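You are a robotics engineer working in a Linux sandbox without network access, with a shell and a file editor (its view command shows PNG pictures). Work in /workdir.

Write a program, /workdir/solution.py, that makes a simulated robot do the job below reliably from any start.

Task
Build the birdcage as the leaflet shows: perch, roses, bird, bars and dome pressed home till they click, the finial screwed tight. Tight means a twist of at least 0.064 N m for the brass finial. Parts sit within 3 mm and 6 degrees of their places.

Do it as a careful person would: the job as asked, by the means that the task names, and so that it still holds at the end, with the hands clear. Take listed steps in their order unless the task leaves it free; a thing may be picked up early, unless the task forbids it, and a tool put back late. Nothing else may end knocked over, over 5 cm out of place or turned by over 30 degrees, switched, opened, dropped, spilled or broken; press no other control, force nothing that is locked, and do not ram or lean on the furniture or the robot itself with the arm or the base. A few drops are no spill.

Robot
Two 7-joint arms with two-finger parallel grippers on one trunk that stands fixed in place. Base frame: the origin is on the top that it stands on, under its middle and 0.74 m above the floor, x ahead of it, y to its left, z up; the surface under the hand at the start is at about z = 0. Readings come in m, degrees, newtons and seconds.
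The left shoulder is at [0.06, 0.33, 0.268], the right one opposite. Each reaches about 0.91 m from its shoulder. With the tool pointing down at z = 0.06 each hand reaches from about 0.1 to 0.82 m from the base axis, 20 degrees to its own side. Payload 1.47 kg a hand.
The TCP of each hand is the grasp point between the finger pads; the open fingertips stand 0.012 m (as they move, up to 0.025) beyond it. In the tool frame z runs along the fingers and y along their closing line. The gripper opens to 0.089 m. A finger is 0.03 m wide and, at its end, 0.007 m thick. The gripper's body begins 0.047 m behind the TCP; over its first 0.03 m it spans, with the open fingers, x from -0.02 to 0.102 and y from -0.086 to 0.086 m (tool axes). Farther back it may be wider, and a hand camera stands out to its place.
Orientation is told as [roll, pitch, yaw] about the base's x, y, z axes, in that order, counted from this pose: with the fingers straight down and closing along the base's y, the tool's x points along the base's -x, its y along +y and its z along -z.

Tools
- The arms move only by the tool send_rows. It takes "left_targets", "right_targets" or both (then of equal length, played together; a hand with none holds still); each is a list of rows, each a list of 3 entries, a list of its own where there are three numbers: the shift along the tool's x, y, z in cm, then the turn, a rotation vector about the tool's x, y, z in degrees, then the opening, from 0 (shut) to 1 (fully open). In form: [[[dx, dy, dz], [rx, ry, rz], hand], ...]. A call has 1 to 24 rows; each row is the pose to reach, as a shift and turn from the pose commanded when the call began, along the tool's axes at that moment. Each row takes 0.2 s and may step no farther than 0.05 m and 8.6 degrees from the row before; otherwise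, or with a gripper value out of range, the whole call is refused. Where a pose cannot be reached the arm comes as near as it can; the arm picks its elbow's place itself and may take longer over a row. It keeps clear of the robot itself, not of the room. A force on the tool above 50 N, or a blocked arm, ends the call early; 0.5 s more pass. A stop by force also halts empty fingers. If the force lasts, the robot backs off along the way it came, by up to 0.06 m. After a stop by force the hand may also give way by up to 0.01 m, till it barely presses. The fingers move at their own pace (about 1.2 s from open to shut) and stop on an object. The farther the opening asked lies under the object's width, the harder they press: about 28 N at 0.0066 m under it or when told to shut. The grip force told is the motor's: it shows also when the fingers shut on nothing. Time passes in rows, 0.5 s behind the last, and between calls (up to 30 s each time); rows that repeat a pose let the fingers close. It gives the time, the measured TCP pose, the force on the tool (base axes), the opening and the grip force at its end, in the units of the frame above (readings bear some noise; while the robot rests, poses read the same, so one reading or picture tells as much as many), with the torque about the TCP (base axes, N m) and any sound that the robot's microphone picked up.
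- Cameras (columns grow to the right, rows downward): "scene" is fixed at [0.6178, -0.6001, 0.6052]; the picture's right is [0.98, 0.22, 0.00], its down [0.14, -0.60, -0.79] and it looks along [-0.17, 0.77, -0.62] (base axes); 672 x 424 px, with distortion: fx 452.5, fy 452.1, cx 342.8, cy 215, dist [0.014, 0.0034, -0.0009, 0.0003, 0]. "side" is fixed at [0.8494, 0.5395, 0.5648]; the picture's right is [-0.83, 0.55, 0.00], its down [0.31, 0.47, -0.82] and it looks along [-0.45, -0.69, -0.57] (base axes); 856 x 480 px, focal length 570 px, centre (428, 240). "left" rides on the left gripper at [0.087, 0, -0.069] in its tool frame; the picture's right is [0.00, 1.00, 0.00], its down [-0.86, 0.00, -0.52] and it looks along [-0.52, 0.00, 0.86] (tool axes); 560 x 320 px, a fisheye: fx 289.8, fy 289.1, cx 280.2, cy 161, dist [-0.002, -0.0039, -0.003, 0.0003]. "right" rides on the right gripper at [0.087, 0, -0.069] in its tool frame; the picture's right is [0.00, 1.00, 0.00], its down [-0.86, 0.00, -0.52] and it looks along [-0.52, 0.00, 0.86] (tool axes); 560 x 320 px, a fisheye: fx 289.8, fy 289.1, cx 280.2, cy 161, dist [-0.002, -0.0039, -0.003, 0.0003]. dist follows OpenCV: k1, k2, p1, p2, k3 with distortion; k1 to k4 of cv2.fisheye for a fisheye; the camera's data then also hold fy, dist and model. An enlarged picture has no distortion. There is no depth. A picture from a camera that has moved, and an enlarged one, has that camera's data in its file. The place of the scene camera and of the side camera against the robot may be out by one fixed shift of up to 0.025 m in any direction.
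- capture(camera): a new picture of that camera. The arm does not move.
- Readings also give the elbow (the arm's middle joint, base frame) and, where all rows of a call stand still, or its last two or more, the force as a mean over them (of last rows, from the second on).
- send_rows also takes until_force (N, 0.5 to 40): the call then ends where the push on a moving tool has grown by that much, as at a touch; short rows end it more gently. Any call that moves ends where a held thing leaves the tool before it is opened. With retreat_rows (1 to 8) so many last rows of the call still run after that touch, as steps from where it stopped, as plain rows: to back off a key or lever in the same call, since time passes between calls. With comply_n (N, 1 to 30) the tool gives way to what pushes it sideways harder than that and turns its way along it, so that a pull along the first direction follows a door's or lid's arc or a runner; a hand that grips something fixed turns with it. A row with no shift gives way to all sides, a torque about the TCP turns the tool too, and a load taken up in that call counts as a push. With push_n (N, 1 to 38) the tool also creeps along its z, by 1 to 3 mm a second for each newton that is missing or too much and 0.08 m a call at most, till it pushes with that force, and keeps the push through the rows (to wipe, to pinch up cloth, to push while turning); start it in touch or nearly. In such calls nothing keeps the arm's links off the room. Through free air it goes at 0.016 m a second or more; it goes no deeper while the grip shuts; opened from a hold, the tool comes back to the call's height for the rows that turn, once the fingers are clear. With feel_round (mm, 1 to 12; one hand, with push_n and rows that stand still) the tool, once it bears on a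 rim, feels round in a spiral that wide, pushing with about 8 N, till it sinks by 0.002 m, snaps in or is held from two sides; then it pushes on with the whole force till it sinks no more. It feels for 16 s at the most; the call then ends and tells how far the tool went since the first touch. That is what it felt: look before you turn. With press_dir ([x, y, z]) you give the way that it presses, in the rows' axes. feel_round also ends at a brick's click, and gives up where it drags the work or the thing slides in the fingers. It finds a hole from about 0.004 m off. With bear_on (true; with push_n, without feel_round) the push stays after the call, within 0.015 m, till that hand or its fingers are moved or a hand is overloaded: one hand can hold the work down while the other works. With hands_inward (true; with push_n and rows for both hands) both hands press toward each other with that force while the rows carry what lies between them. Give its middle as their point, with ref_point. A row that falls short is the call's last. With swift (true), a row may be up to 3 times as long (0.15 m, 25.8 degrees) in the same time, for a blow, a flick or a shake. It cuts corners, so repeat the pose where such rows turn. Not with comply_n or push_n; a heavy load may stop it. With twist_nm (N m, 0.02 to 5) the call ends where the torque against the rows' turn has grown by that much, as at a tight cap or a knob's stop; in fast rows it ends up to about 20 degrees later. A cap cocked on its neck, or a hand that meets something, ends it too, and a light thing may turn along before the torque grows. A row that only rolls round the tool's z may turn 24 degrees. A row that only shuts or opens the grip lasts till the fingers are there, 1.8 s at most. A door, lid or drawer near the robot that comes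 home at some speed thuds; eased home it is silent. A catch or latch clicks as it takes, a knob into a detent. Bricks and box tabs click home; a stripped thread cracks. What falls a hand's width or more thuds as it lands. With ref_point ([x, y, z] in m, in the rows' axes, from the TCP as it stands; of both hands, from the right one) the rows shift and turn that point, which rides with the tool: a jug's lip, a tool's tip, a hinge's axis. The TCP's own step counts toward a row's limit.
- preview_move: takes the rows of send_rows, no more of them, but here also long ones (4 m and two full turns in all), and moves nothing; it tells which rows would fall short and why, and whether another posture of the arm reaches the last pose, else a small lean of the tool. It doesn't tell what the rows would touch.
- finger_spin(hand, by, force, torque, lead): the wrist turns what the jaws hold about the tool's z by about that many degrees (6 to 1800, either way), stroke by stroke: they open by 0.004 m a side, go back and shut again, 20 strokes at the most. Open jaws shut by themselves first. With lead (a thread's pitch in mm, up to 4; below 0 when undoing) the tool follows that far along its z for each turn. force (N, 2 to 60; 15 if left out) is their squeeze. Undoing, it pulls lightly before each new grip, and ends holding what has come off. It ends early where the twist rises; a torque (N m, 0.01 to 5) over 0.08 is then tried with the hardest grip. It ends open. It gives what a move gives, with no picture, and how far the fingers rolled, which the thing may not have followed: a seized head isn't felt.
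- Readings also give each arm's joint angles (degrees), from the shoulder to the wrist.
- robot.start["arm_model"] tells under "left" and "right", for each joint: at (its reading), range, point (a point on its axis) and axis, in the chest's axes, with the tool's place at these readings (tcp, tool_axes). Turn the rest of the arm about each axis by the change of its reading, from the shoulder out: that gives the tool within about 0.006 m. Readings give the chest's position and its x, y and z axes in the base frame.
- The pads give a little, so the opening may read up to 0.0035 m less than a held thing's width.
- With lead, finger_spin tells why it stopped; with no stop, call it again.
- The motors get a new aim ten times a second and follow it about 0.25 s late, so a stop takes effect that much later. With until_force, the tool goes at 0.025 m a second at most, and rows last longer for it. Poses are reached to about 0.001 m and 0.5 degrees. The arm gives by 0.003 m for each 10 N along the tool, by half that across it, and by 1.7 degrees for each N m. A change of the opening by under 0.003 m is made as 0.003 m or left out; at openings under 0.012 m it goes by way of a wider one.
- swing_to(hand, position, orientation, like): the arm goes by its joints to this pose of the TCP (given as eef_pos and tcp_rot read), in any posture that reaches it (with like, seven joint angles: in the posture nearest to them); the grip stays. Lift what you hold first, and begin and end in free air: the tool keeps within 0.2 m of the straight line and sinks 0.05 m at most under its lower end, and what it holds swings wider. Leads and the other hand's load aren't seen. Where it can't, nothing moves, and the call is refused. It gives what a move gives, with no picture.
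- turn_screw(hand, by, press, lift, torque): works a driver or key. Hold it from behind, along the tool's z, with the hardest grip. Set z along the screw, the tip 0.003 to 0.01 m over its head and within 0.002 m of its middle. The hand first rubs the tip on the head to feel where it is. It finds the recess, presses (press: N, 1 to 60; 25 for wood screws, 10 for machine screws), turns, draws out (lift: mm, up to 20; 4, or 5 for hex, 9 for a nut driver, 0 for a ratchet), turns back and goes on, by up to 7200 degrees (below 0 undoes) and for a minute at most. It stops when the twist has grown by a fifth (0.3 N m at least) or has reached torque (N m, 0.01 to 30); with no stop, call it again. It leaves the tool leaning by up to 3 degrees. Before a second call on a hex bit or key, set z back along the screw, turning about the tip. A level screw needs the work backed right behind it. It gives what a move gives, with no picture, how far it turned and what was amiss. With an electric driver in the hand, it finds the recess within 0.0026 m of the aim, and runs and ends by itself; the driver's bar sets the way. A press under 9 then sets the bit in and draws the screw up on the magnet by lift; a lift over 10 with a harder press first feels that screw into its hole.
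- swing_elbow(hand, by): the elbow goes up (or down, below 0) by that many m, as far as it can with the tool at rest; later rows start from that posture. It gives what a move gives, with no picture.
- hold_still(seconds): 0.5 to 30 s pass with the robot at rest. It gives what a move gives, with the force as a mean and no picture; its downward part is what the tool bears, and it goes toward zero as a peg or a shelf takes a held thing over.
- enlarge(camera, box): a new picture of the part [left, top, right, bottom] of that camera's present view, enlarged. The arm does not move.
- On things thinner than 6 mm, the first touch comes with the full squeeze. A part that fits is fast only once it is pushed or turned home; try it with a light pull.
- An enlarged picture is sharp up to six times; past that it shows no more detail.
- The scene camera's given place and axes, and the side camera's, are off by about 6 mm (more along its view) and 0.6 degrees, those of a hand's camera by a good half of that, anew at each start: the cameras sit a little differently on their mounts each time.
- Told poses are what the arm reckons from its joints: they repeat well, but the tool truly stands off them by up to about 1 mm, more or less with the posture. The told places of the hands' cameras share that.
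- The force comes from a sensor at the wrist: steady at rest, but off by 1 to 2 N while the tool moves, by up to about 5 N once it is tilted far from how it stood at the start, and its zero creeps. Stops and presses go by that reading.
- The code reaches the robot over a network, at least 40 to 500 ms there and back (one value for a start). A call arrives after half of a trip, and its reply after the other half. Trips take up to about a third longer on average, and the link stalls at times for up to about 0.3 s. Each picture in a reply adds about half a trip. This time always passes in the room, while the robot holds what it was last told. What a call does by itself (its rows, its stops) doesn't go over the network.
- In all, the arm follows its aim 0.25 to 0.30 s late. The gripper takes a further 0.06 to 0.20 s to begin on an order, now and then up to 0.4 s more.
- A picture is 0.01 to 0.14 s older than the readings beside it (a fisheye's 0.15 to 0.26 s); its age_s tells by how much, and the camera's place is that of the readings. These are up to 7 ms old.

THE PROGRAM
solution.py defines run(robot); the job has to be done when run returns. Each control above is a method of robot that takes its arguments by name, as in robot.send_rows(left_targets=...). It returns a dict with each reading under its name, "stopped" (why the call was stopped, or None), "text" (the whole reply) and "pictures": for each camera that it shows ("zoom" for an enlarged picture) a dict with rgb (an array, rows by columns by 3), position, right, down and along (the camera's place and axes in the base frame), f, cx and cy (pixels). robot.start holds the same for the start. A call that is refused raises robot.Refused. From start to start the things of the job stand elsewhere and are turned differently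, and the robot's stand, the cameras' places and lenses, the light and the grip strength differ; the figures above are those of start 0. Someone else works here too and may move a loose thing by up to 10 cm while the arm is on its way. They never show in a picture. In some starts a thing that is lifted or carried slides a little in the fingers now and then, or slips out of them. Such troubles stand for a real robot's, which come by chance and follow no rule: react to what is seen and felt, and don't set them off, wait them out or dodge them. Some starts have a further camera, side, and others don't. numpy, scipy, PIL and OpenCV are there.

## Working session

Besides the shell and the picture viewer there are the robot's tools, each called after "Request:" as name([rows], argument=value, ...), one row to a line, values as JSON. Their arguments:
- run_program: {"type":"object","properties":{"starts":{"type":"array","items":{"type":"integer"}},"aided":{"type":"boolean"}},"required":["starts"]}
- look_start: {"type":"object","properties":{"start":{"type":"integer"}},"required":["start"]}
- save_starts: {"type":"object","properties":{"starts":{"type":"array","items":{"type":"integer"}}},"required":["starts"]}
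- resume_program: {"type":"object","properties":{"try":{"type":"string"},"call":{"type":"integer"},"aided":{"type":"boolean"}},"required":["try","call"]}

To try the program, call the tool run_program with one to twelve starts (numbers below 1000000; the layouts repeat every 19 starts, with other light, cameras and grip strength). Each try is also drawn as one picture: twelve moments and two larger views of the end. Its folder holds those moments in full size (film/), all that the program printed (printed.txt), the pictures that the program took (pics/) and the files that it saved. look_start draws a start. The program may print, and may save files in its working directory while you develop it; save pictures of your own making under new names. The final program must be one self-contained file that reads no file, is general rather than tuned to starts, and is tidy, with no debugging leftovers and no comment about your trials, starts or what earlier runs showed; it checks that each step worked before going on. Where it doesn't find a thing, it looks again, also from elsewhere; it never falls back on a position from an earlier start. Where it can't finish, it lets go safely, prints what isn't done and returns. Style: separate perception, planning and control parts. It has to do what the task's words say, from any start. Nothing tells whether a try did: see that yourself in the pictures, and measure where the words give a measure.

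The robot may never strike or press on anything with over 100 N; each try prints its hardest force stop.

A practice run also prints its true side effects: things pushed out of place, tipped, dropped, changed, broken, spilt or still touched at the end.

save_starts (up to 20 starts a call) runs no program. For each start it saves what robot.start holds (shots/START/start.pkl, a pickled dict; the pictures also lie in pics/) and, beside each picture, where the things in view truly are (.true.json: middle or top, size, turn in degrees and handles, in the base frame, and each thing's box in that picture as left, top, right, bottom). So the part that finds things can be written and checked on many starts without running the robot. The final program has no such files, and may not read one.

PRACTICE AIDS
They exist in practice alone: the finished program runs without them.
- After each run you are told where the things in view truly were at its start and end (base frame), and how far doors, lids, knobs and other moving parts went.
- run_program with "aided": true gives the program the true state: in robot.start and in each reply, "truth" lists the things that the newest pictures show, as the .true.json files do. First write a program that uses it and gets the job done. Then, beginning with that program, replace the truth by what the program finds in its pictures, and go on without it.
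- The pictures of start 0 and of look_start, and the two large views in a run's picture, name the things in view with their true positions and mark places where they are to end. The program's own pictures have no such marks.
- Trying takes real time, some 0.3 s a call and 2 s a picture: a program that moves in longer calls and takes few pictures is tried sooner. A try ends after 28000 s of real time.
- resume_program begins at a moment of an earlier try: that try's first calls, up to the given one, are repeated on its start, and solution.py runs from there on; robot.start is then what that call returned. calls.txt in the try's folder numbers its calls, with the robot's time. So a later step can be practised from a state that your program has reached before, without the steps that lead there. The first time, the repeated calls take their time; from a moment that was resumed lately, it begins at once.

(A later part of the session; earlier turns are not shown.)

```bash
cd /workdir; ls; ls runs | tail -8; grep -h -E "refused|heading|swung" runs/063_*/log.txt | cut -c1-220 | head -100
```

```text
B
L
X3
build.py
dev
dump.py
grid.py
pics
runs
shots
solution.py
src
src_030
start0
v
x
061_start182
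062_start182
063_start158
063_start163
063_start164
063_start166
063_start182
063_start192
   1    2.6     1 swung 0 True 1
   2    5.1     1 swung 0 True 2
   7    9.6     1 swung 0 True 1
  12   14.1     2 swung 0 True 1
  17   19.1     2 swung 0 True 1
  18   21.2     2 swung 0 True 1
  23   25.4     2 swung 0 True 1
  28   30.3     2 swung 0 True 1
  33   37.3     4 swung 0 True 2
  37   43.9     5 swung 0 True 0
  40   48.8     5 swung 0 True 2
  44   57.8     6 swung 0 True 1
  45   59.8     6 swung 0 True 2
  49   66.3     6 swung 0 True 4
  52   71.4     7 swung 0 True 5
  57  109.2    34 swung 0 True 1
  61  119.5    37 swung 0 True 6
  71  136.7    38 swung 0 False 2
  72  138.7    38 swung 1 True 12
  74  142.7    38 swung 0 True 4
  85  160.8    38 swung 0 True 2
  87  164.9    39 swung 0 False 2
  88  166.9    39 swung 1 True 1
  89  170.5    39 swung 0 True 2
  92  175.5    39 swung 0 True 5
  95  180.4    39 swung 0 True 1
  98  186.4    40 swung 0 True 1
  99  188.7    40 swung 0 True 3
 102  193.6    40 swung 0 True 0
 122  230.3    49 swung 0 True 1
 123  233.3    49 swung 0 True 4
 126  238.2    49 swung 0 True 2
 130  244.9    50 swung 0 True 1
 141  263.7    50 swung 0 False 1
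 142  266.2    50 swung 1 True 8
 143  270.4    51 swung 0 True 4
 147  277.2    51 swung 0 True 4
 151  283.8    51 swung 0 True 9
 154  289.9    52 swung 0 True 0
 155  291.6    52 swung 0 True 4
 158  296.3    52 swung 0 True 4
 179  328.0    53 swung 0 True 1
 181  332.8    53 swung 0 True 0
 190  358.2    61 swung 0 True 0
 193  362.9    61 swung 0 True 2
 197  375.9    69 swung 0 True 1
 198  380.0    69 swung 0 True 1
 214  416.9    78 swung 0 True 0
 219  424.5    79 swung 0 True 1
 220  426.7    79 swung 0 True 2
 225  430.9    79 swung 0 True 3
 230  435.2    79 swung 0 True 2
 235  440.2    80 swung 0 True 1
 236  443.1    80 swung 0 True 1
 241  448.0    80 swung 0 True 2
 246  452.3    80 swung 0 True 1
 252  476.2    95 swung 0 True 2
 256  484.6    95 swung 0 True 3
 261  498.4   102 swung 0 True 2
 274  522.2   103 swung 0 True 1
 281  568.1   176 swung 0 True 0
 282  570.0   176 swung 0 True 0
 285  574.7   176 swung 0 True 4
 289  611.3   247 swung 0 True 2
 298  649.2   270 swung 0 False 5
 299  651.2   270 swung 1 False 2
 300  653.1   270 swung 2 False 1
 301  655.0   270 swung 3 True 3
 302  658.4   270 swung 0 True 7
 311  675.0   271 swung 0 True 1
 313  679.2   271 swung 0 False 1
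 314  681.5   271 swung 1 True 2
 315  685.1   271 swung 0 True 1
 319  692.0   271 swung 0 True 2
 323  698.6   272 swung 0 True 1
 326  704.3   272 swung 0 True 0
 327  706.2   272 swung 0 True 2
 330  710.7   272 swung 0 True 2
 349  738.2   273 swung 0 True 5
 358  754.2   274 swung 0 True 1
 359  757.4   274 swung 0 True 3
 363  767.3   275 swung 0 True 1
 374  788.6   279 swung 0 True 5
 375  791.2   279 swung 0 True 3
 386  809.7   279 swung 0 True 1
 388  813.9   279 swung 0 False 1
 389  816.0   279 swung 1 True 4
 390  819.6   279 swung 0 True 2
 393  824.6   280 swung 0 True 1
 396  829.5   280 swung 0 True 0
 399  835.2   280 swung 0 True 1
 400  837.2   280 swung 0 True 2
 403  842.0   281 swung 0 True 8
 409  850.3   282 heading 0.5761323 -0.1582 [033]
   1    2.8     1 swung 0 True 1
   2    5.3     1 swung 0 True 1
   7    9.0     1 swung 0 True 1
  12   12.9     2 swung 0 True 0
  17   17.2     2 swung 0 True 1
  18   19.2     2 swung 0 True 1
```

```bash
cd /workdir; wc -l src/*.py; cat build.py
```

```text
   104 src/a_geometry.py
   184 src/b_shapes.py
   287 src/c_vision.py
   527 src/d_finding.py
   541 src/e_planning.py
   259 src/f_control.py
   486 src/g_job.py
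  2388 total
"""build.py final | dev [stop=N] [resume=path] [exp=file]"""
import sys,glob,ast,base64
src=''.join(open(f).read() for f in sorted(glob.glob('/workdir/src/*.py')))
opt=dict(a.split('=') for a in sys.argv[2:])
if sys.argv[1]=='final':
    drop=set()
    for n in ast.walk(ast.parse(src)):
        if isinstance(n,ast.Expr) and isinstance(n.value,ast.Call) and getattr(n.value.func,'id','')=='note': drop|=set(range(n.lineno,n.end_lineno+1))
    src=''.join(l for i,l in enumerate(src.splitlines(True),1) if i not in drop)
else:
    res=base64.b64encode(open(opt['resume'],'rb').read()).decode() if 'resume' in opt else None
    src+=f"\n\nSTOP_AT={opt.get('stop',99)}\nRESUME={res!r}\n"+open('/workdir/dev/wrap.py').read()
    if 'exp' in opt: src+='\n'+open(opt['exp']).read()
compile(src,'solution.py','exec')
open('/workdir/solution.py','w').write(src)
print(len(src.splitlines()),'lines')
```

```bash
cd /workdir; grep -E "refused|heading" runs/063_*/log.txt | cut -c1-220; echo; grep -h swung runs/063_*/log.txt | awk '{print $NF}' | sort -n | uniq -c | tail -20; cat runs/063_*/printed.txt | cut -c1-200 | head -60
```

```text
runs/063_start158/log.txt: 409  850.3   282 heading 0.5761323 -0.1582 [033]
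runs/063_start163/log.txt: 371  646.6    97 heading 0.7933393 1.784 [029]
runs/063_start163/log.txt: 374  649.1    98 heading 0.7893313 -0.09617 [030]
runs/063_start164/log.txt: 288  449.7    56 heading 0.8111978 -0.7285 [024]
runs/063_start166/log.txt: 352  547.0    70 heading 0.82698846 -0.8397 [028]
runs/063_start182/log.txt: 383  640.2   104 heading 0.53169703 1.056 [030]
runs/063_start192/log.txt: 320  495.2    77 heading 0.6274505 0.7908 [027]

     65 0
    185 1
     81 2
     52 3
     51 4
     31 5
      9 6
      6 7
      6 8
      3 9
      2 10
      1 11
      1 12
      2 16
The fingers did not close on the rose.
The rose is not where it was seen.
built 4 time 868 cpu 282 MB 411
The left hand was stopped: stopped in row 3 (left hand): the held thing left the tool; the commanded pose is now the measured one.
The bird slipped out of the fingers.
built 4 time 670 cpu 98 MB 412
built 4 time 465 cpu 57 MB 405
The rose slipped out of the fingers.
built 4 time 564 cpu 70 MB 496
The left hand was stopped: stopped in row 3 (left hand): the held thing left the tool; the commanded pose is now the measured one.
The bird slipped out of the fingers.
built 4 time 659 cpu 104 MB 413
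The bird slipped out of the fingers.
built 4 time 511 cpu 77 MB 496
```

```bash
cd /workdir; cat src/f_control.py src/g_job.py
```

```text
# ======================================================================================================
# Control: moving, feeling and looking with one hand
# ======================================================================================================

NOMINAL_EYE = pose(axes((-0.517, 0, 0.856), Y), (0.087, 0, -0.068))
LEAST_GRIP_STEP = 3.05 * MM


class Mishap(Exception):
    """A step didn't work out."""


class Loss(Mishap):
    """A part has left the fingers."""


class BadGrip(Mishap):
    """A part is of no use the way it sits in the fingers."""


class Link:
    """The robot, its latest readings and what it has heard."""

    def __init__(self, robot):
        self.robot, self.readings, self.clicked = robot, robot.start, False

    def call(self, name, **arguments):
        try:
            reply = getattr(self.robot, name)(**arguments)
        except self.robot.Refused as refusal:
            raise Mishap(f'{name} was refused: {refusal}') from refusal
        if 'left_eef_pos' in reply:
            self.readings = reply
        self.clicked |= any(line.startswith('heard') and ('snap' in line or 'click' in line)
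                            for line in reply['text'].splitlines())
        return reply


class Hand:
    def __init__(self, link, name):
        self.link, self.name = link, name
        start = link.robot.start
        chest = pose(np.array(start['chest axes']).T, start['chest position'])
        self.arm = Arm(start['arm_model'][name], chest, 1 if name == 'left' else -1)
        self.aim = self.pose          # the pose last commanded, which the rows count from
        self.asked = self.opening     # the opening last commanded
        self.eye = NOMINAL_EYE        # the camera's pose in the tool's frame
        self.calibrated = False
        self.lens = self.cast = None
        self.load = None              # the thing in the fingers, with its place told in the tool's frame
        self.held_by = None           # the grasp that holds it
        self.idle_force, self.idle_torque = np.zeros(3), 0.0

    def reading(self, name):
        return self.link.readings[f'{self.name}_{name}']

    @property
    def pose(self):
        turned = Rotation.from_euler('xyz', self.reading('tcp_rot'), degrees=True).as_matrix()
        return pose(turned @ FINGERS_DOWN, self.reading('eef_pos'))

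    @property
    def joints(self):
        return np.radians(self.reading('joint angles'))

    @property
    def opening(self):
        return round(max(self.reading('grip_width'), 0), 3)

    @property
    def push(self):
        """The force on the tool beyond that in free air."""
        return self.reading('ft_force') - self.idle_force

    def holds(self):
        return self.reading('grip_width') > self.asked + 1.2 * MM

    def check_load(self):
        if self.load and not self.holds():
            lost, self.load = self.load, None
            raise Loss(f'the {lost.kind.name} slipped out of the fingers')

    def send(self, poses, **options):
        rows = []
        for target in poses:
            twist = twist_to(np.eye(4), inverse(self.aim) @ target)
            rows.append([(100 * twist[:3]).tolist(), np.degrees(twist[3:]).tolist(), min(float(self.asked / FULL_OPENING), 1)])
        return self.link.call('send_rows', **{f'{self.name}_targets': rows}, **options)

    def move(self, target, step=0.025, rest=0, **stop):
        """Goes straight to a pose. With a stop (until_force or twist_nm) it tells whether that ended the move."""
        twist = twist_to(self.aim, target)
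        if np.abs(twist).max() < 1e-6 and not rest:
            return False
        count = int(max(np.linalg.norm(twist[:3]) / step, np.degrees(np.linalg.norm(twist[3:])) / 6)) + 1
        poses = [between(self.aim, target, (index + 1) / count) for index in range(count)] + [target] * rest
        for first in range(0, len(poses), 24):
            rows = poses[first:first + 24]
            stopped = self.send(rows, **stop)['stopped']
            if stopped:
                way = rows[-1][:3, 3] - self.aim[:3, 3]
                share = (self.pose[:3, 3] - self.aim[:3, 3]) @ way / (way @ way + 1e-12)
                self.aim = between(self.aim, rows[-1], share) if 'until_force' in stop else self.pose
                self.check_load()
                if not stop:
                    raise Mishap(f'the {self.name} hand was stopped: {stopped}')
                return True
            self.aim = rows[-1]
        self.check_load()
        return False

    def shift(self, shift, **options):
        return self.move(shifted(self.aim, shift), **options)

    def swing(self, tool, joints):
        """Goes to a pose by the joints, with a load in stages, and tells whether the robot took the order."""
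        if np.abs(twist_to(self.aim, tool)).max() < 1e-6:
            return True
        for index, stage in enumerate(self.arm.stages(self.joints, joints) if self.load else [joints]):
            target = tool if stage is joints else self.arm.forward(stage)[0]
            angles = Rotation.from_matrix(target[:3, :3] @ FINGERS_DOWN).as_euler('xyz', degrees=True)
            try:
                stopped = self.link.call('swing_to', hand=self.name, position=target[:3, 3].tolist(),
                                         orientation=angles.tolist(), like=np.degrees(stage).tolist())['stopped']
            except Mishap:
                note('refused', index, np.degrees(self.joints).round())
                if index:
                    raise
                return False
            note('swung', index, stage is joints, np.degrees(np.abs(self.joints - stage)).max().round())
            self.aim = self.pose if stopped else target
            self.check_load()
            if stopped:
                raise Mishap(f'the {self.name} arm was stopped: {stopped}')
        return True

    def tare(self):
        self.idle_force, self.idle_torque = np.array(self.reading('ft_force')), self.reading('ft_torque')[2]

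    def grip(self, opening):
        """Sets the opening, and waits for fingers that have not yet got there or met something."""
        self.asked = float(np.clip(opening, 0, FULL_OPENING))
        self.send([self.aim])
        if self.opening < self.asked - 2 * MM or self.holds() and self.reading('gripper_force') < 2:
            note('grip waits', self.asked, self.reading('grip_width'), self.reading('gripper_force'))
            self.link.call('hold_still', seconds=0.7)

    def grip_lightly(self, first, enough):
        """Closes to an opening and, if it doesn't press with enough newtons there, on till it does with some 16.

        Fingers that barely touch a thing hunt and may overshoot, so a small step is made from clear of it.
        """
        asked = first
        while asked > first - 15 * MM:
            self.grip(asked)
            force = self.reading('gripper_force')
            note('grasp', asked, self.reading('grip_width'), force, self.push)
            if force > enough and self.holds():
                break
            step = max(17.5 - force, 4) / 4.2 * MM
            if step < LEAST_GRIP_STEP:
                self.grip(max(self.opening + 2 * MM, asked + LEAST_GRIP_STEP))
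            asked -= step

    def firm_up(self):
        if self.reading('gripper_force') < 9:
            self.grip(self.asked - LEAST_GRIP_STEP)
            note('firmed', self.asked, self.reading('grip_width'), self.reading('gripper_force'))

    def grasp(self, kind, grasp, shared=False):
        """Makes a grasp where the hand is: a light one on a rose's paper petals, the more so if it is held by the stem too."""
        opening = self.asked
        if kind is rose and grasp.width > 6 * MM:
            self.grip_lightly(grasp.width + (2 if grasp.rough else -4.7) * MM, 3 if shared else 13)
        else:
            self.grip(0)
            note('grasp', 0, self.reading('grip_width'), self.reading('gripper_force'), self.push)
        if not self.holds() or not grasp.rough and abs(self.opening - grasp.width) > max(3.5 * MM, 0.18 * grasp.width):
            self.grip(opening)
            raise Mishap(f'the fingers did not close on the {kind.name}')
        planned = inverse(self.pose) @ self.aim
        centred = shifted(planned, -carry(planned, fingertips(grasp.width) * Z)[1] * Y)
        self.load, self.held_by = Thing(kind, centred @ inverse(grasp.tool)), grasp

    def let_go(self, slack):
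        self.load = None
        self.grip(self.opening + 2 * slack)

    def leave(self, slack, distance=STAND_OFF):
        """Lets go and backs off along the fingers."""
        self.let_go(slack)
        self.move(backed(self.aim, distance), step=0.01)

    def press(self, most_force, lowest):
        """Pushes straight down, step by step, till a click, a force or a height."""
        line = self.pose
        inward = unit((self.arm.shoulder - line[:3, 3]) * (1, 1, 0))
        for _ in range(45):
            if self.link.clicked or self.push[2] > most_force or self.pose[2, 3] < lowest:
                break
            # Under load the arm yields away from its shoulder; each step makes up for that.
            step = 0.6 * twist_to(self.pose, line)
            step[:3] += 0.15 * MM * self.push + 0.5 * MM * inward * (self.push[2] > 2)
            step[2] = -MM
            self.move(twisted(self.aim, step, self.aim[:3, 3]), rest=1)
            note('press', self.push, twist_to(line, self.pose) * np.r_[[1000] * 3, [57.3] * 3])
        self.relax()

    def relax(self):
        self.move(self.pose, step=2 * MM)

    def roll(self, angle, axis, **stop):
        """Turns the tool clockwise, seen from above, about an upright axis. Tells whether a stop ended that."""
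        count = int(abs(angle) / 100) + 1
        twist = np.r_[ORIGIN, -np.radians(angle / count) * Z]
        return any(self.move(twisted(self.aim, twist, axis), **stop) for _ in range(count))

    def roll_back(self, angle, axis):
        """Turns the tool about an upright axis till the wrist stands this far before the middle of its range."""
        self.roll(-angle - self.arm.roll_sense * np.degrees(self.joints[6]), axis)

    def tighten(self, axis, torque):
        """Turns in small steps, and tells whether two of them running met this torque."""
        met = 0
        for _ in range(30):
            self.roll(2.5, axis)
            met = met + 1 if self.reading('ft_torque')[2] - self.idle_torque > torque else 0
            note('tighten', str(self.reading('ft_torque')), self.push, self.pose[:3, 3])
            if met == 2:
                break
        return met == 2

    def view(self, reply):
        data = next(iter(reply['pictures'].values()))
        if self.cast is None:
            self.cast = board_hue(data['rgb'])
        picture = Picture(data, board_hue(data['rgb'], self.cast))
        view = View(picture, self.pose @ self.eye, np.zeros(picture.size[::-1], np.uint8))
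        return view.behind(gripper_solids(self.opening)[:8], self.pose, (0.5 if self.calibrated else 6) * MM)

    def look(self):
        """The whole picture of this hand's camera, taken once the arms are at rest."""
        self.link.call('hold_still', seconds=0.5)
        view = self.view(self.link.call('capture', camera=self.name))
        self.lens = view.picture
        return view

    def enlarge(self, centre, half):
        half = np.clip(half, self.lens.size[0] / 12, self.lens.size[1] / 2 - 1)
        centre = np.clip(centre, half, self.lens.size - half)
        return self.view(self.link.call('enlarge', camera=self.name, box=np.r_[centre - half, centre + half].tolist()))

    def look_at(self, point, size):
        """An enlarged picture of what lies round a point, taken once the arms are at rest."""
        self.link.call('hold_still', seconds=0.5)
        local = carry(inverse(self.pose @ self.eye), point)
        return self.enlarge(self.lens.project(local[None])[0], self.lens.focal[0] * size / 2 / np.linalg.norm(local))


# ======================================================================================================
# The job
# ======================================================================================================

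STEPS = [(kind, pose(turn(Z, 90 if kind is bird else 0), np.array(seat) * MM)) for kind, seats in (
    (perch, [ORIGIN]), (rose, ROSE_HOLES), (bird, [41 * Z]), (bar, BAR_HOLES), (ring, [100 * Z]), (dome, [109 * Z]),
    (finial, [171 * Z])) for seat in seats]
PECKS = [ORIGIN] * 2 + [radius * MM * heading(angle) for radius in (0.6, 1.3) for angle in (0, 180, 60, 240, 120, 300)]
OUTLOOKS = (0.43, 0), (0.46, -0.05), (0.38, 0.04)      # the x and the sideways shift of one survey after another
ATTEMPTS = 9
TOUCH = 3.0               # N
HOVER = 25 * MM
STROKE = 270              # degrees of the wrist's roll for one grip on the finial
PITCH = 1 * MM
TIGHT = 0.12              # N m; well above the 0.064 asked for, as the torque reads up to 0.02 off


def on_stud(hand, goal):
    """Whether a hand holds the finial on its stud, where lifting it would take the dome along."""
    return hand.load.kind is finial and np.linalg.norm((hand.pose @ hand.load.place - goal)[:3, 3]) < 12 * MM


class Builder:
    def __init__(self, robot):
        self.link = Link(robot)
        self.hands = [Hand(self.link, name) for name in ('left', 'right')]
        self.scene = Scene()
        self.plan = Planner(self.scene, self.hands)
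        self.outlooks = itertools.cycle(OUTLOOKS)
        self.fallen = set()             # the kinds of the parts that have slipped out of the fingers
        self.ring_overturned = False    # whether the ring is thought to lie with its top face down

    def holder(self):
        return next((hand for hand in self.hands if hand.load), None)

    # Getting about

    def travel(self, hand, tool):
        """Takes a hand to a pose, if need be by way of its resting place."""
        def went(aim):
            for above, beyond, joints in self.plan.routes(hand, aim):
                note('route', hand.name, above[:3, 3], beyond[:3, 3], aim[:3, 3], np.degrees(joints).round())
                hand.move(above)
                if hand.swing(beyond, joints):
                    hand.move(aim)
                    return True
            return False

        if tool is None:
            raise Mishap(f'the {hand.name} hand has no room')
        if not (went(tool) or went(self.plan.rest(hand)) and went(tool)):
            raise Mishap(f'the {hand.name} hand has no way to its aim')

    def park(self, hand):
        if np.linalg.norm((hand.pose - self.plan.rest(hand))[:3, 3]) > 0.03:
            self.travel(hand, self.plan.rest(hand))

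    def set_fingers(self, hand, opening):
        """Moves the empty fingers, at the hand's resting place if they could touch something where they are."""
        room = self.plan.room_for(hand)
        if min(room.gripper_gap(hand.pose, round(width, 3)) for width in np.linspace(hand.opening, opening, 6)) < 0.01:
            self.park(hand)
        hand.grip(opening)
< truncated lines 325-442 >
...MM))

    def withdraw(self, hand):
        aside, above = self.plan.withdrawal(hand)
        note('withdrawal', (aside - hand.aim)[:3, 3] / MM, (above - aside)[2, 3] / MM)
        hand.move(aside, step=0.01)
        hand.move(above, step=5 * MM, until_force=8)

    def pick_up(self, kind, goal):
        sequel = self.plan.sequel(kind, goal)
        thing, pick = self.plan.choosing(kind, sequel)
        if thing is None:
            self.scene.known = False
            raise Mishap(f'no {kind.name} is to be seen')
        hand, views = pick.hand if pick else self.hands[int(thing.middle[1] < 0)], []
        self.set_fingers(hand, FULL_OPENING)
        for _ in range(1 if pick and kind is not rose else 2):
            self.work_with(hand, self.plan.viewpoint(hand, thing, unlike=pick.tool if pick and not views else hand.pose))
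            self.inspect(hand, thing, views)
        for _ in range(3):
            pick, planned = self.plan.picking(thing, sequel)[1], thing.place
            if pick is None:
                break
            hand = pick.hand
            note('pick', hand.name, pick.grasp.rough or GRASPS[kind].index(pick.grasp), pick.grasp.fits, pick.tool[:3, 3], pick.tool[:3, 2], pick.opening)
            self.set_fingers(hand, pick.opening)
            self.work_with(hand, backed(pick.tool, STAND_OFF))
            self.inspect(hand, thing, views)
            tool = thing.place @ inverse(planned) @ pick.tool
            if self.plan.still_good(pick, tool, thing):
                self.plan.in_vain.append(tool)
                self.reach(hand, tool)
                hand.grasp(kind, pick.grasp)
                self.plan.in_vain.clear()
                self.scene.loose.remove(thing)
                if not on_stud(hand, goal):
                    self.withdraw(hand)
                return hand
        thing.score = 0
        raise Mishap(f'there is no room to take the {kind.name}')

    def hand_over(self, giver, tool, pick):
        taker, kind = pick.hand, giver.load.kind
        self.set_fingers(taker, pick.opening)
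        self.work_with(giver, tool)
        self.travel(taker, backed(pick.tool, STAND_OFF))
        planned, size = giver.load.place, 2 * kind.shape.radius + 0.025
        if kind is rose:
            views = [taker.look_at(carry(giver.pose, giver.load.middle), size).relative_to(giver.pose)]
            result = fit_rose([planned], views)
        else:
            views = [hand.look_at(carry(giver.pose, giver.load.middle), size).behind(gripper_solids(other.opening), other.pose)
                     .relative_to(giver.pose) for hand, other in ((giver, taker), (taker, giver))]
            result = fit_swung(kind.shape, planned, views)
        note('handover', result.score, twist_to(planned, result.place) / spread(1, 1), views=views, shape=kind.shape,
             place=result.place)
        if result.score < 0.3:
            raise BadGrip(f'the {kind.name} is not to be made out in the fingers')
        self.reach(taker, giver.pose @ result.place @ inverse(giver.pose @ planned) @ pick.tool)
        taker.grasp(kind, pick.grasp, shared=True)
        giver.leave(5 * MM, STAND_OFF + 0.02)
        taker.firm_up()
        return taker

    def set_down(self, hand, place):
        thing, tool = Thing(hand.load.kind, place), place @ inverse(hand.load.place)
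        self.work_with(hand, shifted(tool, 0.03 * Z))
        hand.move(shifted(tool, -3 * MM * Z), step=1.5 * MM, until_force=TOUCH)
        hand.move(shifted(hand.pose, MM * Z))
        hand.leave(4 * MM)
        self.scene.loose.append(thing)

    def take(self, kind, goal):
        """Tells the hand that ends up holding a part of this kind in a way in which it can be fitted."""
        for _ in range(4):
            hand = self.holder() or self.pick_up(kind, goal)
            if self.ring_overturned:
                hand.load.place, hand.held_by = hand.load.place @ OVERTURNED, replace(hand.held_by, fits=False)
                self.ring_overturned = False
            if not hand.held_by.fits and not hand.held_by.rough:
                _, meeting = self.plan.handover(hand, kind, hand.load.place, hand.opening)
                hand = self.hand_over(hand, *meeting) if meeting else hand
            if hand.held_by.fits:
                return hand
            _, place = self.plan.setting_down(hand, kind, hand.load.place, hand.opening)
            if place is None:
                raise BadGrip(f'the {kind.name} cannot be set down the way it is held')
            self.set_down(hand, place)
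        raise Mishap(f'the {kind.name} cannot be turned upright')

    # Fitting parts

    def touch_down(self, hand, tool):
        """Lowers the load, gently and half way at most, into the seat that it fills with the tool at this pose."""
        hand.move(shifted(tool, (hand.load.kind.peg + 3 * MM) * Z), step=8 * MM, rest=1)
        hand.tare()
        hand.move(shifted(tool, (hand.load.kind.peg - 6.5 * MM) * Z), step=MM, until_force=7)

    def enter(self, hand, tool):
        """Gets the load into its seat, trying the spots round about if it lands on the rim."""
        kind = hand.load.kind
        for peck in PECKS:
            self.touch_down(hand, shifted(tool, peck))
            depth = kind.peg + tool[2, 3] - hand.pose[2, 3]
            note('peck', peck / MM, depth / MM, hand.push, (hand.pose - tool)[:3, 3] / MM)
            if depth > kind.entry or self.link.clicked:
                return
            hand.shift(4 * MM * Z)
        hand.shift(HOVER * Z)
        raise Mishap(f'the {kind.name} did not find its seat')

    def check_unturned(self, hand):
        """The dome enters its round seat any way round, so only a look tells if it has turned in the fingers."""
        before = hand.load.place
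        self.gauge(hand)
        if angle_between(before[:3, 0], hand.load.place[:3, 0]) > 3:
            hand.shift((hand.load.kind.peg + HOVER) * Z, step=3 * MM)
            raise Mishap(f'the {hand.load.kind.name} has turned in the fingers')

    def turn_true(self, hand, goal):
        """The bird's round peg enters any way round too; by a look at the bird, the hand turns it as it has to face."""
        for _ in range(3):
            view = hand.look_at(carry(hand.pose, hand.load.middle), 0.08).relative_to(hand.pose)
            result = fit_heading(hand.load.place, view)
            angle = turned_from(goal, hand.pose @ result.place)
            note('heading', result.score, angle, views=[view], shape=BIRD_TAIL if hand.load.place[0, 0] > 0 else BIRD_HEAD, place=result.place)
            if result.score < 0.25:
                break
            if abs(angle) < 1.5:
                return
            hand.roll(-angle, goal[:3, 3])
        hand.shift((bird.peg + HOVER) * Z, step=3 * MM)
        raise Mishap('the bird is not seen to face the right way')

    def snap(self, hand, tool, thing):
        """Presses the load home as this thing and lets go of it; the ring just comes to lie on the bars."""
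        kind, self.link.clicked = thing.kind, False
        self.enter(hand, tool)
        if kind is dome:
            self.check_unturned(hand)
        if kind is bird:
            self.turn_true(hand, thing.place)
        with contextlib.suppress(Loss):
            hand.press(kind.force, tool[2, 3] - 5 * MM)
        note('pressed', self.link.clicked, (hand.pose[:3, 3] - tool[:3, 3]) / MM)
        home = hand.pose[2, 3] < tool[2, 3] + 2.5 * MM if kind is ring else self.link.clicked
        if hand.load and not home and kind is not rose:
            hand.move(shifted(tool, (kind.peg + HOVER) * Z), step=3 * MM)
            if kind is dome and ring in self.fallen:      # the ring's faces look alike, but only one of them takes the dome
                self.scene.unbuild()
                self.ring_overturned = True
            raise BadGrip(f'the {kind.name} did not go home')
        hand.leave(3 * MM)
        if not home:
            self.tamp(hand, thing)

    def tamp(self, hand, thing):
        """Presses a thing that stands in its seat home with the shut fingers."""
        known, self.scene.known, tool = self.scene.known, False, self.plan.tamping(hand, thing)
        if tool is not None:
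            self.set_fingers(hand, 0)
            self.travel(hand, shifted(tool, STAND_OFF * Z))
            hand.move(shifted(tool, (thing.kind.peg + 3 * MM) * Z), rest=1)
            hand.tare()
            hand.move(tool, step=MM, until_force=TOUCH)
            hand.press(thing.kind.force, tool[2, 3] - 4 * MM)
            note('tamped', self.link.clicked, (hand.pose[:3, 3] - tool[:3, 3]) / MM)
            hand.shift(STAND_OFF * Z, step=0.01)
        if not self.link.clicked:
            raise Mishap(f'the {thing.kind.name} did not go home')
        self.scene.known = known

    def wind_back(self, hand, start, axis):
        """Rolls the open hand back to a pose. The arm creeps meanwhile, so before it nears anything it is set anew."""
        if self.plan.room_for(hand).links_gap(hand.arm, hand.joints) > 15 * MM:
            hand.roll(-turned_from(start, hand.aim), axis)
        else:
            hand.shift(2 * STAND_OFF * Z, step=0.01)
            self.travel(hand, shifted(start, 2 * STAND_OFF * Z))

    def screw(self, hand, lowest):
        """Screws the finial down stroke by stroke and tightens it, bearing on it so that the cage doesn't turn along."""
        start, grasp, seated = pose(hand.aim[:3, :3], hand.pose[:3, 3]), hand.held_by, False
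        axis = carry(start, hand.load.place[:3, 3])
        note('start', (start[2, 3] - lowest) / MM, hand.push)
        for stroke in range(1, 13):
            hand.move(shifted(start, (hand.pose[2, 3] - start[2, 3] - 5 * MM) * Z), step=2 * MM)
            if seated and hand.tighten(axis, TIGHT):
                hand.relax()
                hand.leave(3 * MM)
                return
            before = hand.pose[2, 3]
            seated = hand.roll(STROKE - turned_from(start, hand.aim), axis, twist_nm=0.07)
            note('stroke', stroke, seated, hand.push, (before - hand.pose[2, 3]) / MM, (hand.pose[2, 3] - lowest) / MM, np.degrees(hand.joints[6]))
            if stroke == 1 and not seated and before - hand.pose[2, 3] < 0.3 * PITCH:
                hand.shift((finial.peg + HOVER) * Z, step=3 * MM)
                raise Mishap('the finial did not catch its thread')
            hand.relax()
            hand.let_go(4 * MM)
            self.wind_back(hand, start, axis)
            height = max(start[2, 3] - stroke * STROKE / 360 * PITCH, lowest) + MM
            hand.move(shifted(start, (height - start[2, 3]) * Z), step=8 * MM)
            hand.tare()
            hand.grasp(finial, grasp)
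        hand.leave(3 * MM)
        raise Mishap('the finial did not get tight')

    def screw_on(self, hand, tool):
        """Sets the finial on its stud, with the wrist rolled back, and screws it tight."""
        hand.move(shifted(tool, (finial.peg + HOVER) * Z))
        hand.roll_back(STROKE / 2, carry(tool, hand.load.place[:3, 3]))
        self.touch_down(hand, shifted(hand.aim, -(finial.peg + HOVER) * Z))
        self.screw(hand, tool[2, 3])

    def screw_further(self, hand, goal):
        """Goes on with a finial that was grasped on its stud."""
        place, grasp = hand.pose @ hand.load.place, hand.held_by
        hand.let_go(4 * MM)
        hand.roll_back(STROKE / 2, place[:3, 3])
        hand.tare()
        hand.grasp(finial, grasp)
        self.screw(hand, hand.pose[2, 3] + goal[2, 3] - place[2, 3])

    def aim(self, hand, seat):
        """The pose of the tool at which its load is home, by a look at the load and one at the cage."""
        self.gauge(hand)
        _, tool = self.plan.seating(hand, hand.load.kind, hand.load.place, self.scene.plinth.place @ seat, hand.opening)
        if tool is None:
            raise BadGrip(f'there is no room to fit the {hand.load.kind.name}')
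        tool = self.sight(hand, tool)
        note('ready', builder=self)
        return tool

    def fit_part(self, kind, seat):
        goal = self.scene.plinth.place @ seat
        hand = self.take(kind, goal)
        if on_stud(hand, goal):
            self.screw_further(hand, goal)
        elif kind is finial:
            self.screw_on(hand, self.aim(hand, seat))
        else:
            self.snap(hand, self.aim(hand, seat), Thing(kind, self.scene.plinth.place @ seat))
        self.scene.built.append(Thing(kind, seat))

    # The job as a whole

    def draw_back(self):
        for hand in self.hands:
            clear = self.plan.way_out(hand)
            if clear is not None:
                note('way out', hand.name, (clear - hand.pose)[:3, 3] / MM)
                hand.aim = hand.pose
                hand.move(clear, step=5 * MM, until_force=8)

    def put_down(self):
        """Lowers what a hand may hold over a free spot, whichever way it sits in the fingers, and lets go of it there."""
        hand = self.holder()
        if hand:
            self.scene.known = False
            self.work_with(hand, self.plan.lowering(hand))
            hand.shift((BOARD_HEIGHT + fingertips(hand.opening) + 2 * MM - hand.aim[2, 3]) * Z, step=4 * MM, until_force=TOUCH)
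            hand.leave(5 * MM, 0.12)

    def attempt(self, action, *arguments):
        """Tells whether an action worked, and prints what went wrong if it didn't."""
        try:
            action(*arguments)
        except (Mishap, ValueError) as mishap:      # the latter comes from a picture or a plan with too little in it
            note(traceback.format_exc()[-1200:] if isinstance(mishap, ValueError) else '')
            print(f'{mishap}.'.capitalize())
            if isinstance(mishap, Loss):
                self.scene.known = False
                self.fallen.add(STEPS[len(self.scene.built)][0])
            if action != self.draw_back:
                self.attempt(self.draw_back)
            if isinstance(mishap, BadGrip):
                self.attempt(self.put_down)
            return False
        return True

    def next_step(self):
        note('step', len(self.scene.built), builder=self)
        if not self.scene.known:
            self.survey()
            note('step', len(self.scene.built), 'surveyed', builder=self)
        self.fit_part(*STEPS[len(self.scene.built)])

    def build(self):
        failures = [0] * len(STEPS)
        while (step := len(self.scene.built)) < len(STEPS) and failures[step] < ATTEMPTS:
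            if not self.attempt(self.next_step):
                failures[step] += 1
                self.scene.known &= failures[step] % 2 == 1
                if failures[step] % 4 == 3:
                    self.attempt(self.put_down)
        self.attempt(self.put_down)
        for hand in self.hands:
            self.attempt(self.park, hand)
        left = [kind.name for kind, _ in STEPS[len(self.scene.built):]]
        print(f'Not fitted: {", ".join(left)}.' if left else 'The birdcage is built.')


def run(robot):
    Builder(robot).build()
```

```bash
cd /workdir; for s in 163 182; do echo == $s; grep -n -B14 -A3 -E "left the tool" runs/063_start$s/log.txt | cut -c1-200 | tail -40; done
```

```text
== 163
238- 269  483.6    78 press [ 0.1 -0.1  4.5] [-0.2     0.1    -0.4    -0.1441 -0.1387  0.0003]
239- 270  484.8    78     send_rows None ['heard: snap'] 
240- 270  484.8    78 press [ 0.2 -0.2  4.3] [-0.2   0.1  -1.4  -0.22 -0.21  0.  ]
241- 271  486.0    78 tamped True [0.2253 0.215  0.3804]
242- 272  487.7    78 step 3
243- 273  490.6    79 route left [0.3998 0.0214 0.1105] [0.5407 0.1891 0.1444] [0.5407 0.1891 0.1444] [  44.   13.  -30.  117.    8.   52. -140.]
244- 274  496.0    79 swung 0 True 3
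245- 276  497.2    79 inspect bird True 0.6377 [0.5403 0.1894 0.0236] [ 0.934  -0.013  -0.3571] [021]
246- 276  497.2    80 pick left True False [0.5446 0.1934 0.0354] [ 0.  0. -1.] 0.061
247- 277  499.8    80 route left [0.5407 0.1891 0.1444] [0.5446 0.1934 0.0804] [0.5446 0.1934 0.0804] [ 43.  20. -28. 120.  14.  43.  -9.]
248- 278  503.4    80 swung 0 True 2
249- 280  504.6    80 inspect bird True 0.6377 [0.541  0.1897 0.0235] [ 0.9377 -0.011  -0.3472] [022]
250- 284  512.6    80 grasp 0 0.048 25.8 [-0.8  0.3  3.2]
251- 284  512.6    80 withdrawal [-0.48 -0.07 45.  ] 0
252: 285  513.9    80     send_rows stopped in row 3 (left hand): the held thing left the tool; the commanded pose is now the measured one [] 
253- 285  513.9    80 
254: 285  513.9    80 PRINT The left hand was stopped: stopped in row 3 (left hand): the held thing left the tool; the commanded pose is now the measured one.
255- 285  513.9    80 step 3
256- 285  513.9    80 route left [0.5447 0.1939 0.103 ] [0.4638 0.0852 0.0665] [0.4638 0.0852 0.0665] [ 52.  16. -21. 128.  10.  37. -81.]
257- 286  515.2    80 
== 182
246- 282  488.7    86 press [ 0.4 -0.4  4. ] [ 0.      0.3    -0.3    -0.2111 -0.0737 -0.0005]
247- 283  489.8    86     send_rows None ['heard: snap'] 
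248- 283  489.8    86 press [0.8 0.4 4.6] [ 0.    0.3  -1.1  -0.14 -0.14 -0.  ]
249- 284  490.8    86 tamped True [-0.0974 -0.2441  0.0267]
250- 285  492.5    86 step 3
251- 286  495.3    87 route left [0.3995 0.0206 0.1104] [0.5399 0.1896 0.1444] [0.5399 0.1896 0.1444] [  45.   13.  -30.  117.    8.   52. -140.]
252- 287  500.7    87 swung 0 True 6
253- 289  501.8    87 inspect bird True 0.6678 [0.5401 0.1892 0.0236] [ 0.9341 -0.0071 -0.357 ] [022]
254- 289  501.8    88 pick left True False [0.5443 0.1932 0.0354] [-0.  0. -1.] 0.061
255- 290  504.3    88 route left [0.5399 0.1896 0.1444] [0.5443 0.1932 0.0804] [0.5443 0.1932 0.0804] [ 43.  20. -28. 120.  14.  43.  -9.]
256- 291  507.8    88 swung 0 True 2
257- 293  508.9    88 inspect bird True 0.6678 [0.5408 0.1893 0.0236] [ 0.9366 -0.0067 -0.3502] [023]
258- 297  516.1    88 grasp 0 0.0479 27.2 [-0.7  0.1  2.9]
259- 297  516.1    88 withdrawal [-0.33  0.01 45.  ] 0
260: 298  517.1    88     send_rows stopped in row 3 (left hand): the held thing left the tool; the commanded pose is now the measured one [] 
261- 298  517.1    88 
262: 298  517.1    88 PRINT The left hand was stopped: stopped in row 3 (left hand): the held thing left the tool; the commanded pose is now the measured one.
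263- 298  517.1    88 way out left [-0.44 -0.13 45.  ]
264- 299  519.6    88 
265- 299  519.6    88 PRINT The bird slipped out of the fingers.
```

```bash
cd /workdir; sed -n 60,190p src/g_job.py
```

```text
    def set_fingers(self, hand, opening):
        """Moves the empty fingers, at the hand's resting place if they could touch something where they are."""
        room = self.plan.room_for(hand)
        if min(room.gripper_gap(hand.pose, round(width, 3)) for width in np.linspace(hand.opening, opening, 6)) < 0.01:
            self.park(hand)
        hand.grip(opening)

    def work_with(self, hand, tool):
        self.park(self.plan.other(hand))
        self.travel(hand, tool)

    # Looking

    def scan(self):
        """For each hand, wide and enlarged views of its half of the table from straight above."""
        views, (x, aside) = {hand: [] for hand in self.hands}, next(self.outlooks)
        for hand, y in itertools.product(self.hands, np.add((0.07, 0.22, 0.4), aside)):
            if not hand.load and hand.asked < FULL_OPENING:
                self.set_fingers(hand, FULL_OPENING)
            self.work_with(hand, camera_aimed(hand, np.array([x, hand.arm.side * y, 0]), 0.37, -Z, hand.arm.side * Y))
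            views[hand].append(hand.look())
            views[hand] += [hand.enlarge(hand.lens.size * (column, 0.45), hand.lens.size[0] / 6) for column in (0.37, 0.63)]
        return views

    def calibrate(self, hand):
        """Finds how a hand's camera sits on it, from three views of the plinth between which only the wrist rolls."""
        centre, views = np.r_[self.scene.plinth.place[:2, 3], PLINTH_TOP], []
        self.work_with(hand, fingers_down(centre + 0.22 * Z, 40 * hand.arm.side))
        hand.shift(-0.078 * Z)
        for yaw in (40, 140, 240):
            self.travel(hand, fingers_down(centre + 0.142 * Z, yaw * hand.arm.side))
            views.append(hand.look_at(centre, 0.14))
        hand.shift(0.078 * Z)
        result = fit(HOLES, pose(axes(Z, self.scene.plinth.place[:3, 0]), centre), views,
                     spread((5, 5, 0.05), (0.2, 0.2, 3)), 12 * MM, camera_leeway=spread(4, 0.5))
        views = [replace(view, camera=view.camera @ result.camera_error) for view in views]
        self.scene.plinth.place = self.scene.cage_turned(result.place, views, 45)
        note('calibrate', hand.name, result.score, result.place[:3, 3], twist_to(np.eye(4), result.camera_error) / spread(1, 1),
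             views=views, shape=HOLES, place=self.scene.plinth.place)
        if result.score < 0.7:
            raise Mishap('the plinth is not where it was seen')
        hand.eye, hand.calibrated = hand.eye @ result.camera_error, True
        return result.camera_error

    def survey(self):
        views = self.scan()
        everything = sum(views.values(), [])
        if self.scene.plinth is None:
            self.scene.read_fixtures(everything)
        if not self.scene.read_plinth(everything):
            raise Mishap('the plinth is not to be seen')
        for hand in reversed(self.hands):
            if not hand.calibrated:
                error = self.calibrate(hand)
                for view in views[hand]:
                    view.camera = view.camera @ error
                self.scene.read_fixtures(everything)
        placed = [thing.kind for thing in self.scene.built + [hand.load for hand in self.hands if hand.load]]
        self.scene.read_things(everything, {kind: kind.count - placed.count(kind) for kind, _ in STEPS},
                               Thing(*STEPS[len(self.scene.built)]))
        self.scene.known = True
        note('survey', scene=self.scene, views=everything)

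    def inspect(self, hand, thing, views):
        """Adds the hand's view of a loose thing to the views, and sets the thing's place by them."""
        views.append(hand.look_at(thing.middle, 2 * thing.kind.shape.radius + 0.035))
        self.scene.known = self.scene.refit(thing, views) if len(views) > 1 else self.scene.find_again(thing, views[0])
        note('inspect', thing.kind.name, self.scene.known, thing.score, thing.middle, thing.place[:3, 2],
             views=views, shape=thing.kind.shape, place=thing.place)
        if not self.scene.known:
            raise Mishap(f'the {thing.kind.name} is not where it was seen')

    def gauge(self, hand):
        """Measures how the load sits in the fingers, from three sides with the other hand's camera."""
        load, watcher, views = hand.load, self.plan.other(hand), []
        if load.kind in (ring, dome):
            views = [hand.look_at(carry(hand.pose, load.middle), 0.15).relative_to(hand.pose)]
            result = fit_round(load.kind.shape, load.place, views, spread(3, 4), 6 * MM)
            if result.score < 0.5:
                result = max(result, fit_swung(load.kind.shape, load.place, views), key=lambda fit: fit.score)
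        else:
            self.park(watcher)
            watcher.grip(FULL_OPENING)
            showing = self.plan.gauging(hand)
            if showing is None:
                raise Mishap(f'there is no room to look at the {load.kind.name}')
            _, shown, watching = showing
            self.work_with(hand, shown[0])
            self.travel(watcher, watching)
            for tool in shown:
                self.travel(hand, tool)
                view = watcher.look_at(carry(hand.pose, load.middle), 2 * load.kind.shape.radius + 0.02)
                views.append(view.behind(gripper_solids(hand.opening), hand.pose).relative_to(hand.pose))
            result = fit_held(load, views)
        note('gauge', load.kind.name, result.score, twist_to(load.place, result.place) / spread(1, 1),
             twist_to(np.eye(4), result.camera_error) / spread(1, 1),
             views=views, shape=load.kind.shape, place=result.place, error=result.camera_error)
        if result.score < 0.4:
            raise BadGrip(f'the {load.kind.name} is not to be made out in the fingers')
        load.place = result.place

    def sight(self, hand, tool):
        """Looks at the cage from two sides above a pose of the tool, and tells that pose anew by what it sees."""
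        before, views, load, host = self.scene.plinth.place, [], hand.load, HOSTS[hand.load.kind]
        for post in self.plan.sighting(hand, shifted(tool, (load.kind.peg + HOVER) * Z)):
            self.work_with(hand, post)
            view = hand.look_at(carry(before, host.middle), 0.15)
            views.append(view.behind(load.kind.shape.solids, hand.pose @ load.place))
        self.scene.known = self.scene.refit_cage(views, host)
        if not self.scene.known:
            raise Mishap('the cage is not where it was seen')
        return self.scene.plinth.place @ inverse(before) @ tool

    # Taking parts

    def reach(self, hand, tool):
        """Comes in along the fingers, stopping at a touch."""
        hand.move(backed(tool, (tool[:3, 3] - hand.aim[:3, 3]) @ tool[:3, 2]))
        if hand.move(backed(tool, 6 * MM), step=4 * MM, until_force=5) or hand.move(tool, step=1.5 * MM, until_force=4):
            short = (tool[:3, 3] - hand.pose[:3, 3]) @ tool[:3, 2]
            note('reach touched', short / MM, hand.push)
            if short > 4 * MM:
                raise Mishap(f'the {hand.name} hand met something on its way in')
            hand.move(backed(tool, short + MM))

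    def withdraw(self, hand):
        aside, above = self.plan.withdrawal(hand)
        note('withdrawal', (aside - hand.aim)[:3, 3] / MM, (above - aside)[2, 3] / MM)
        hand.move(aside, step=0.01)
        hand.move(above, step=5 * MM, until_force=8)
```

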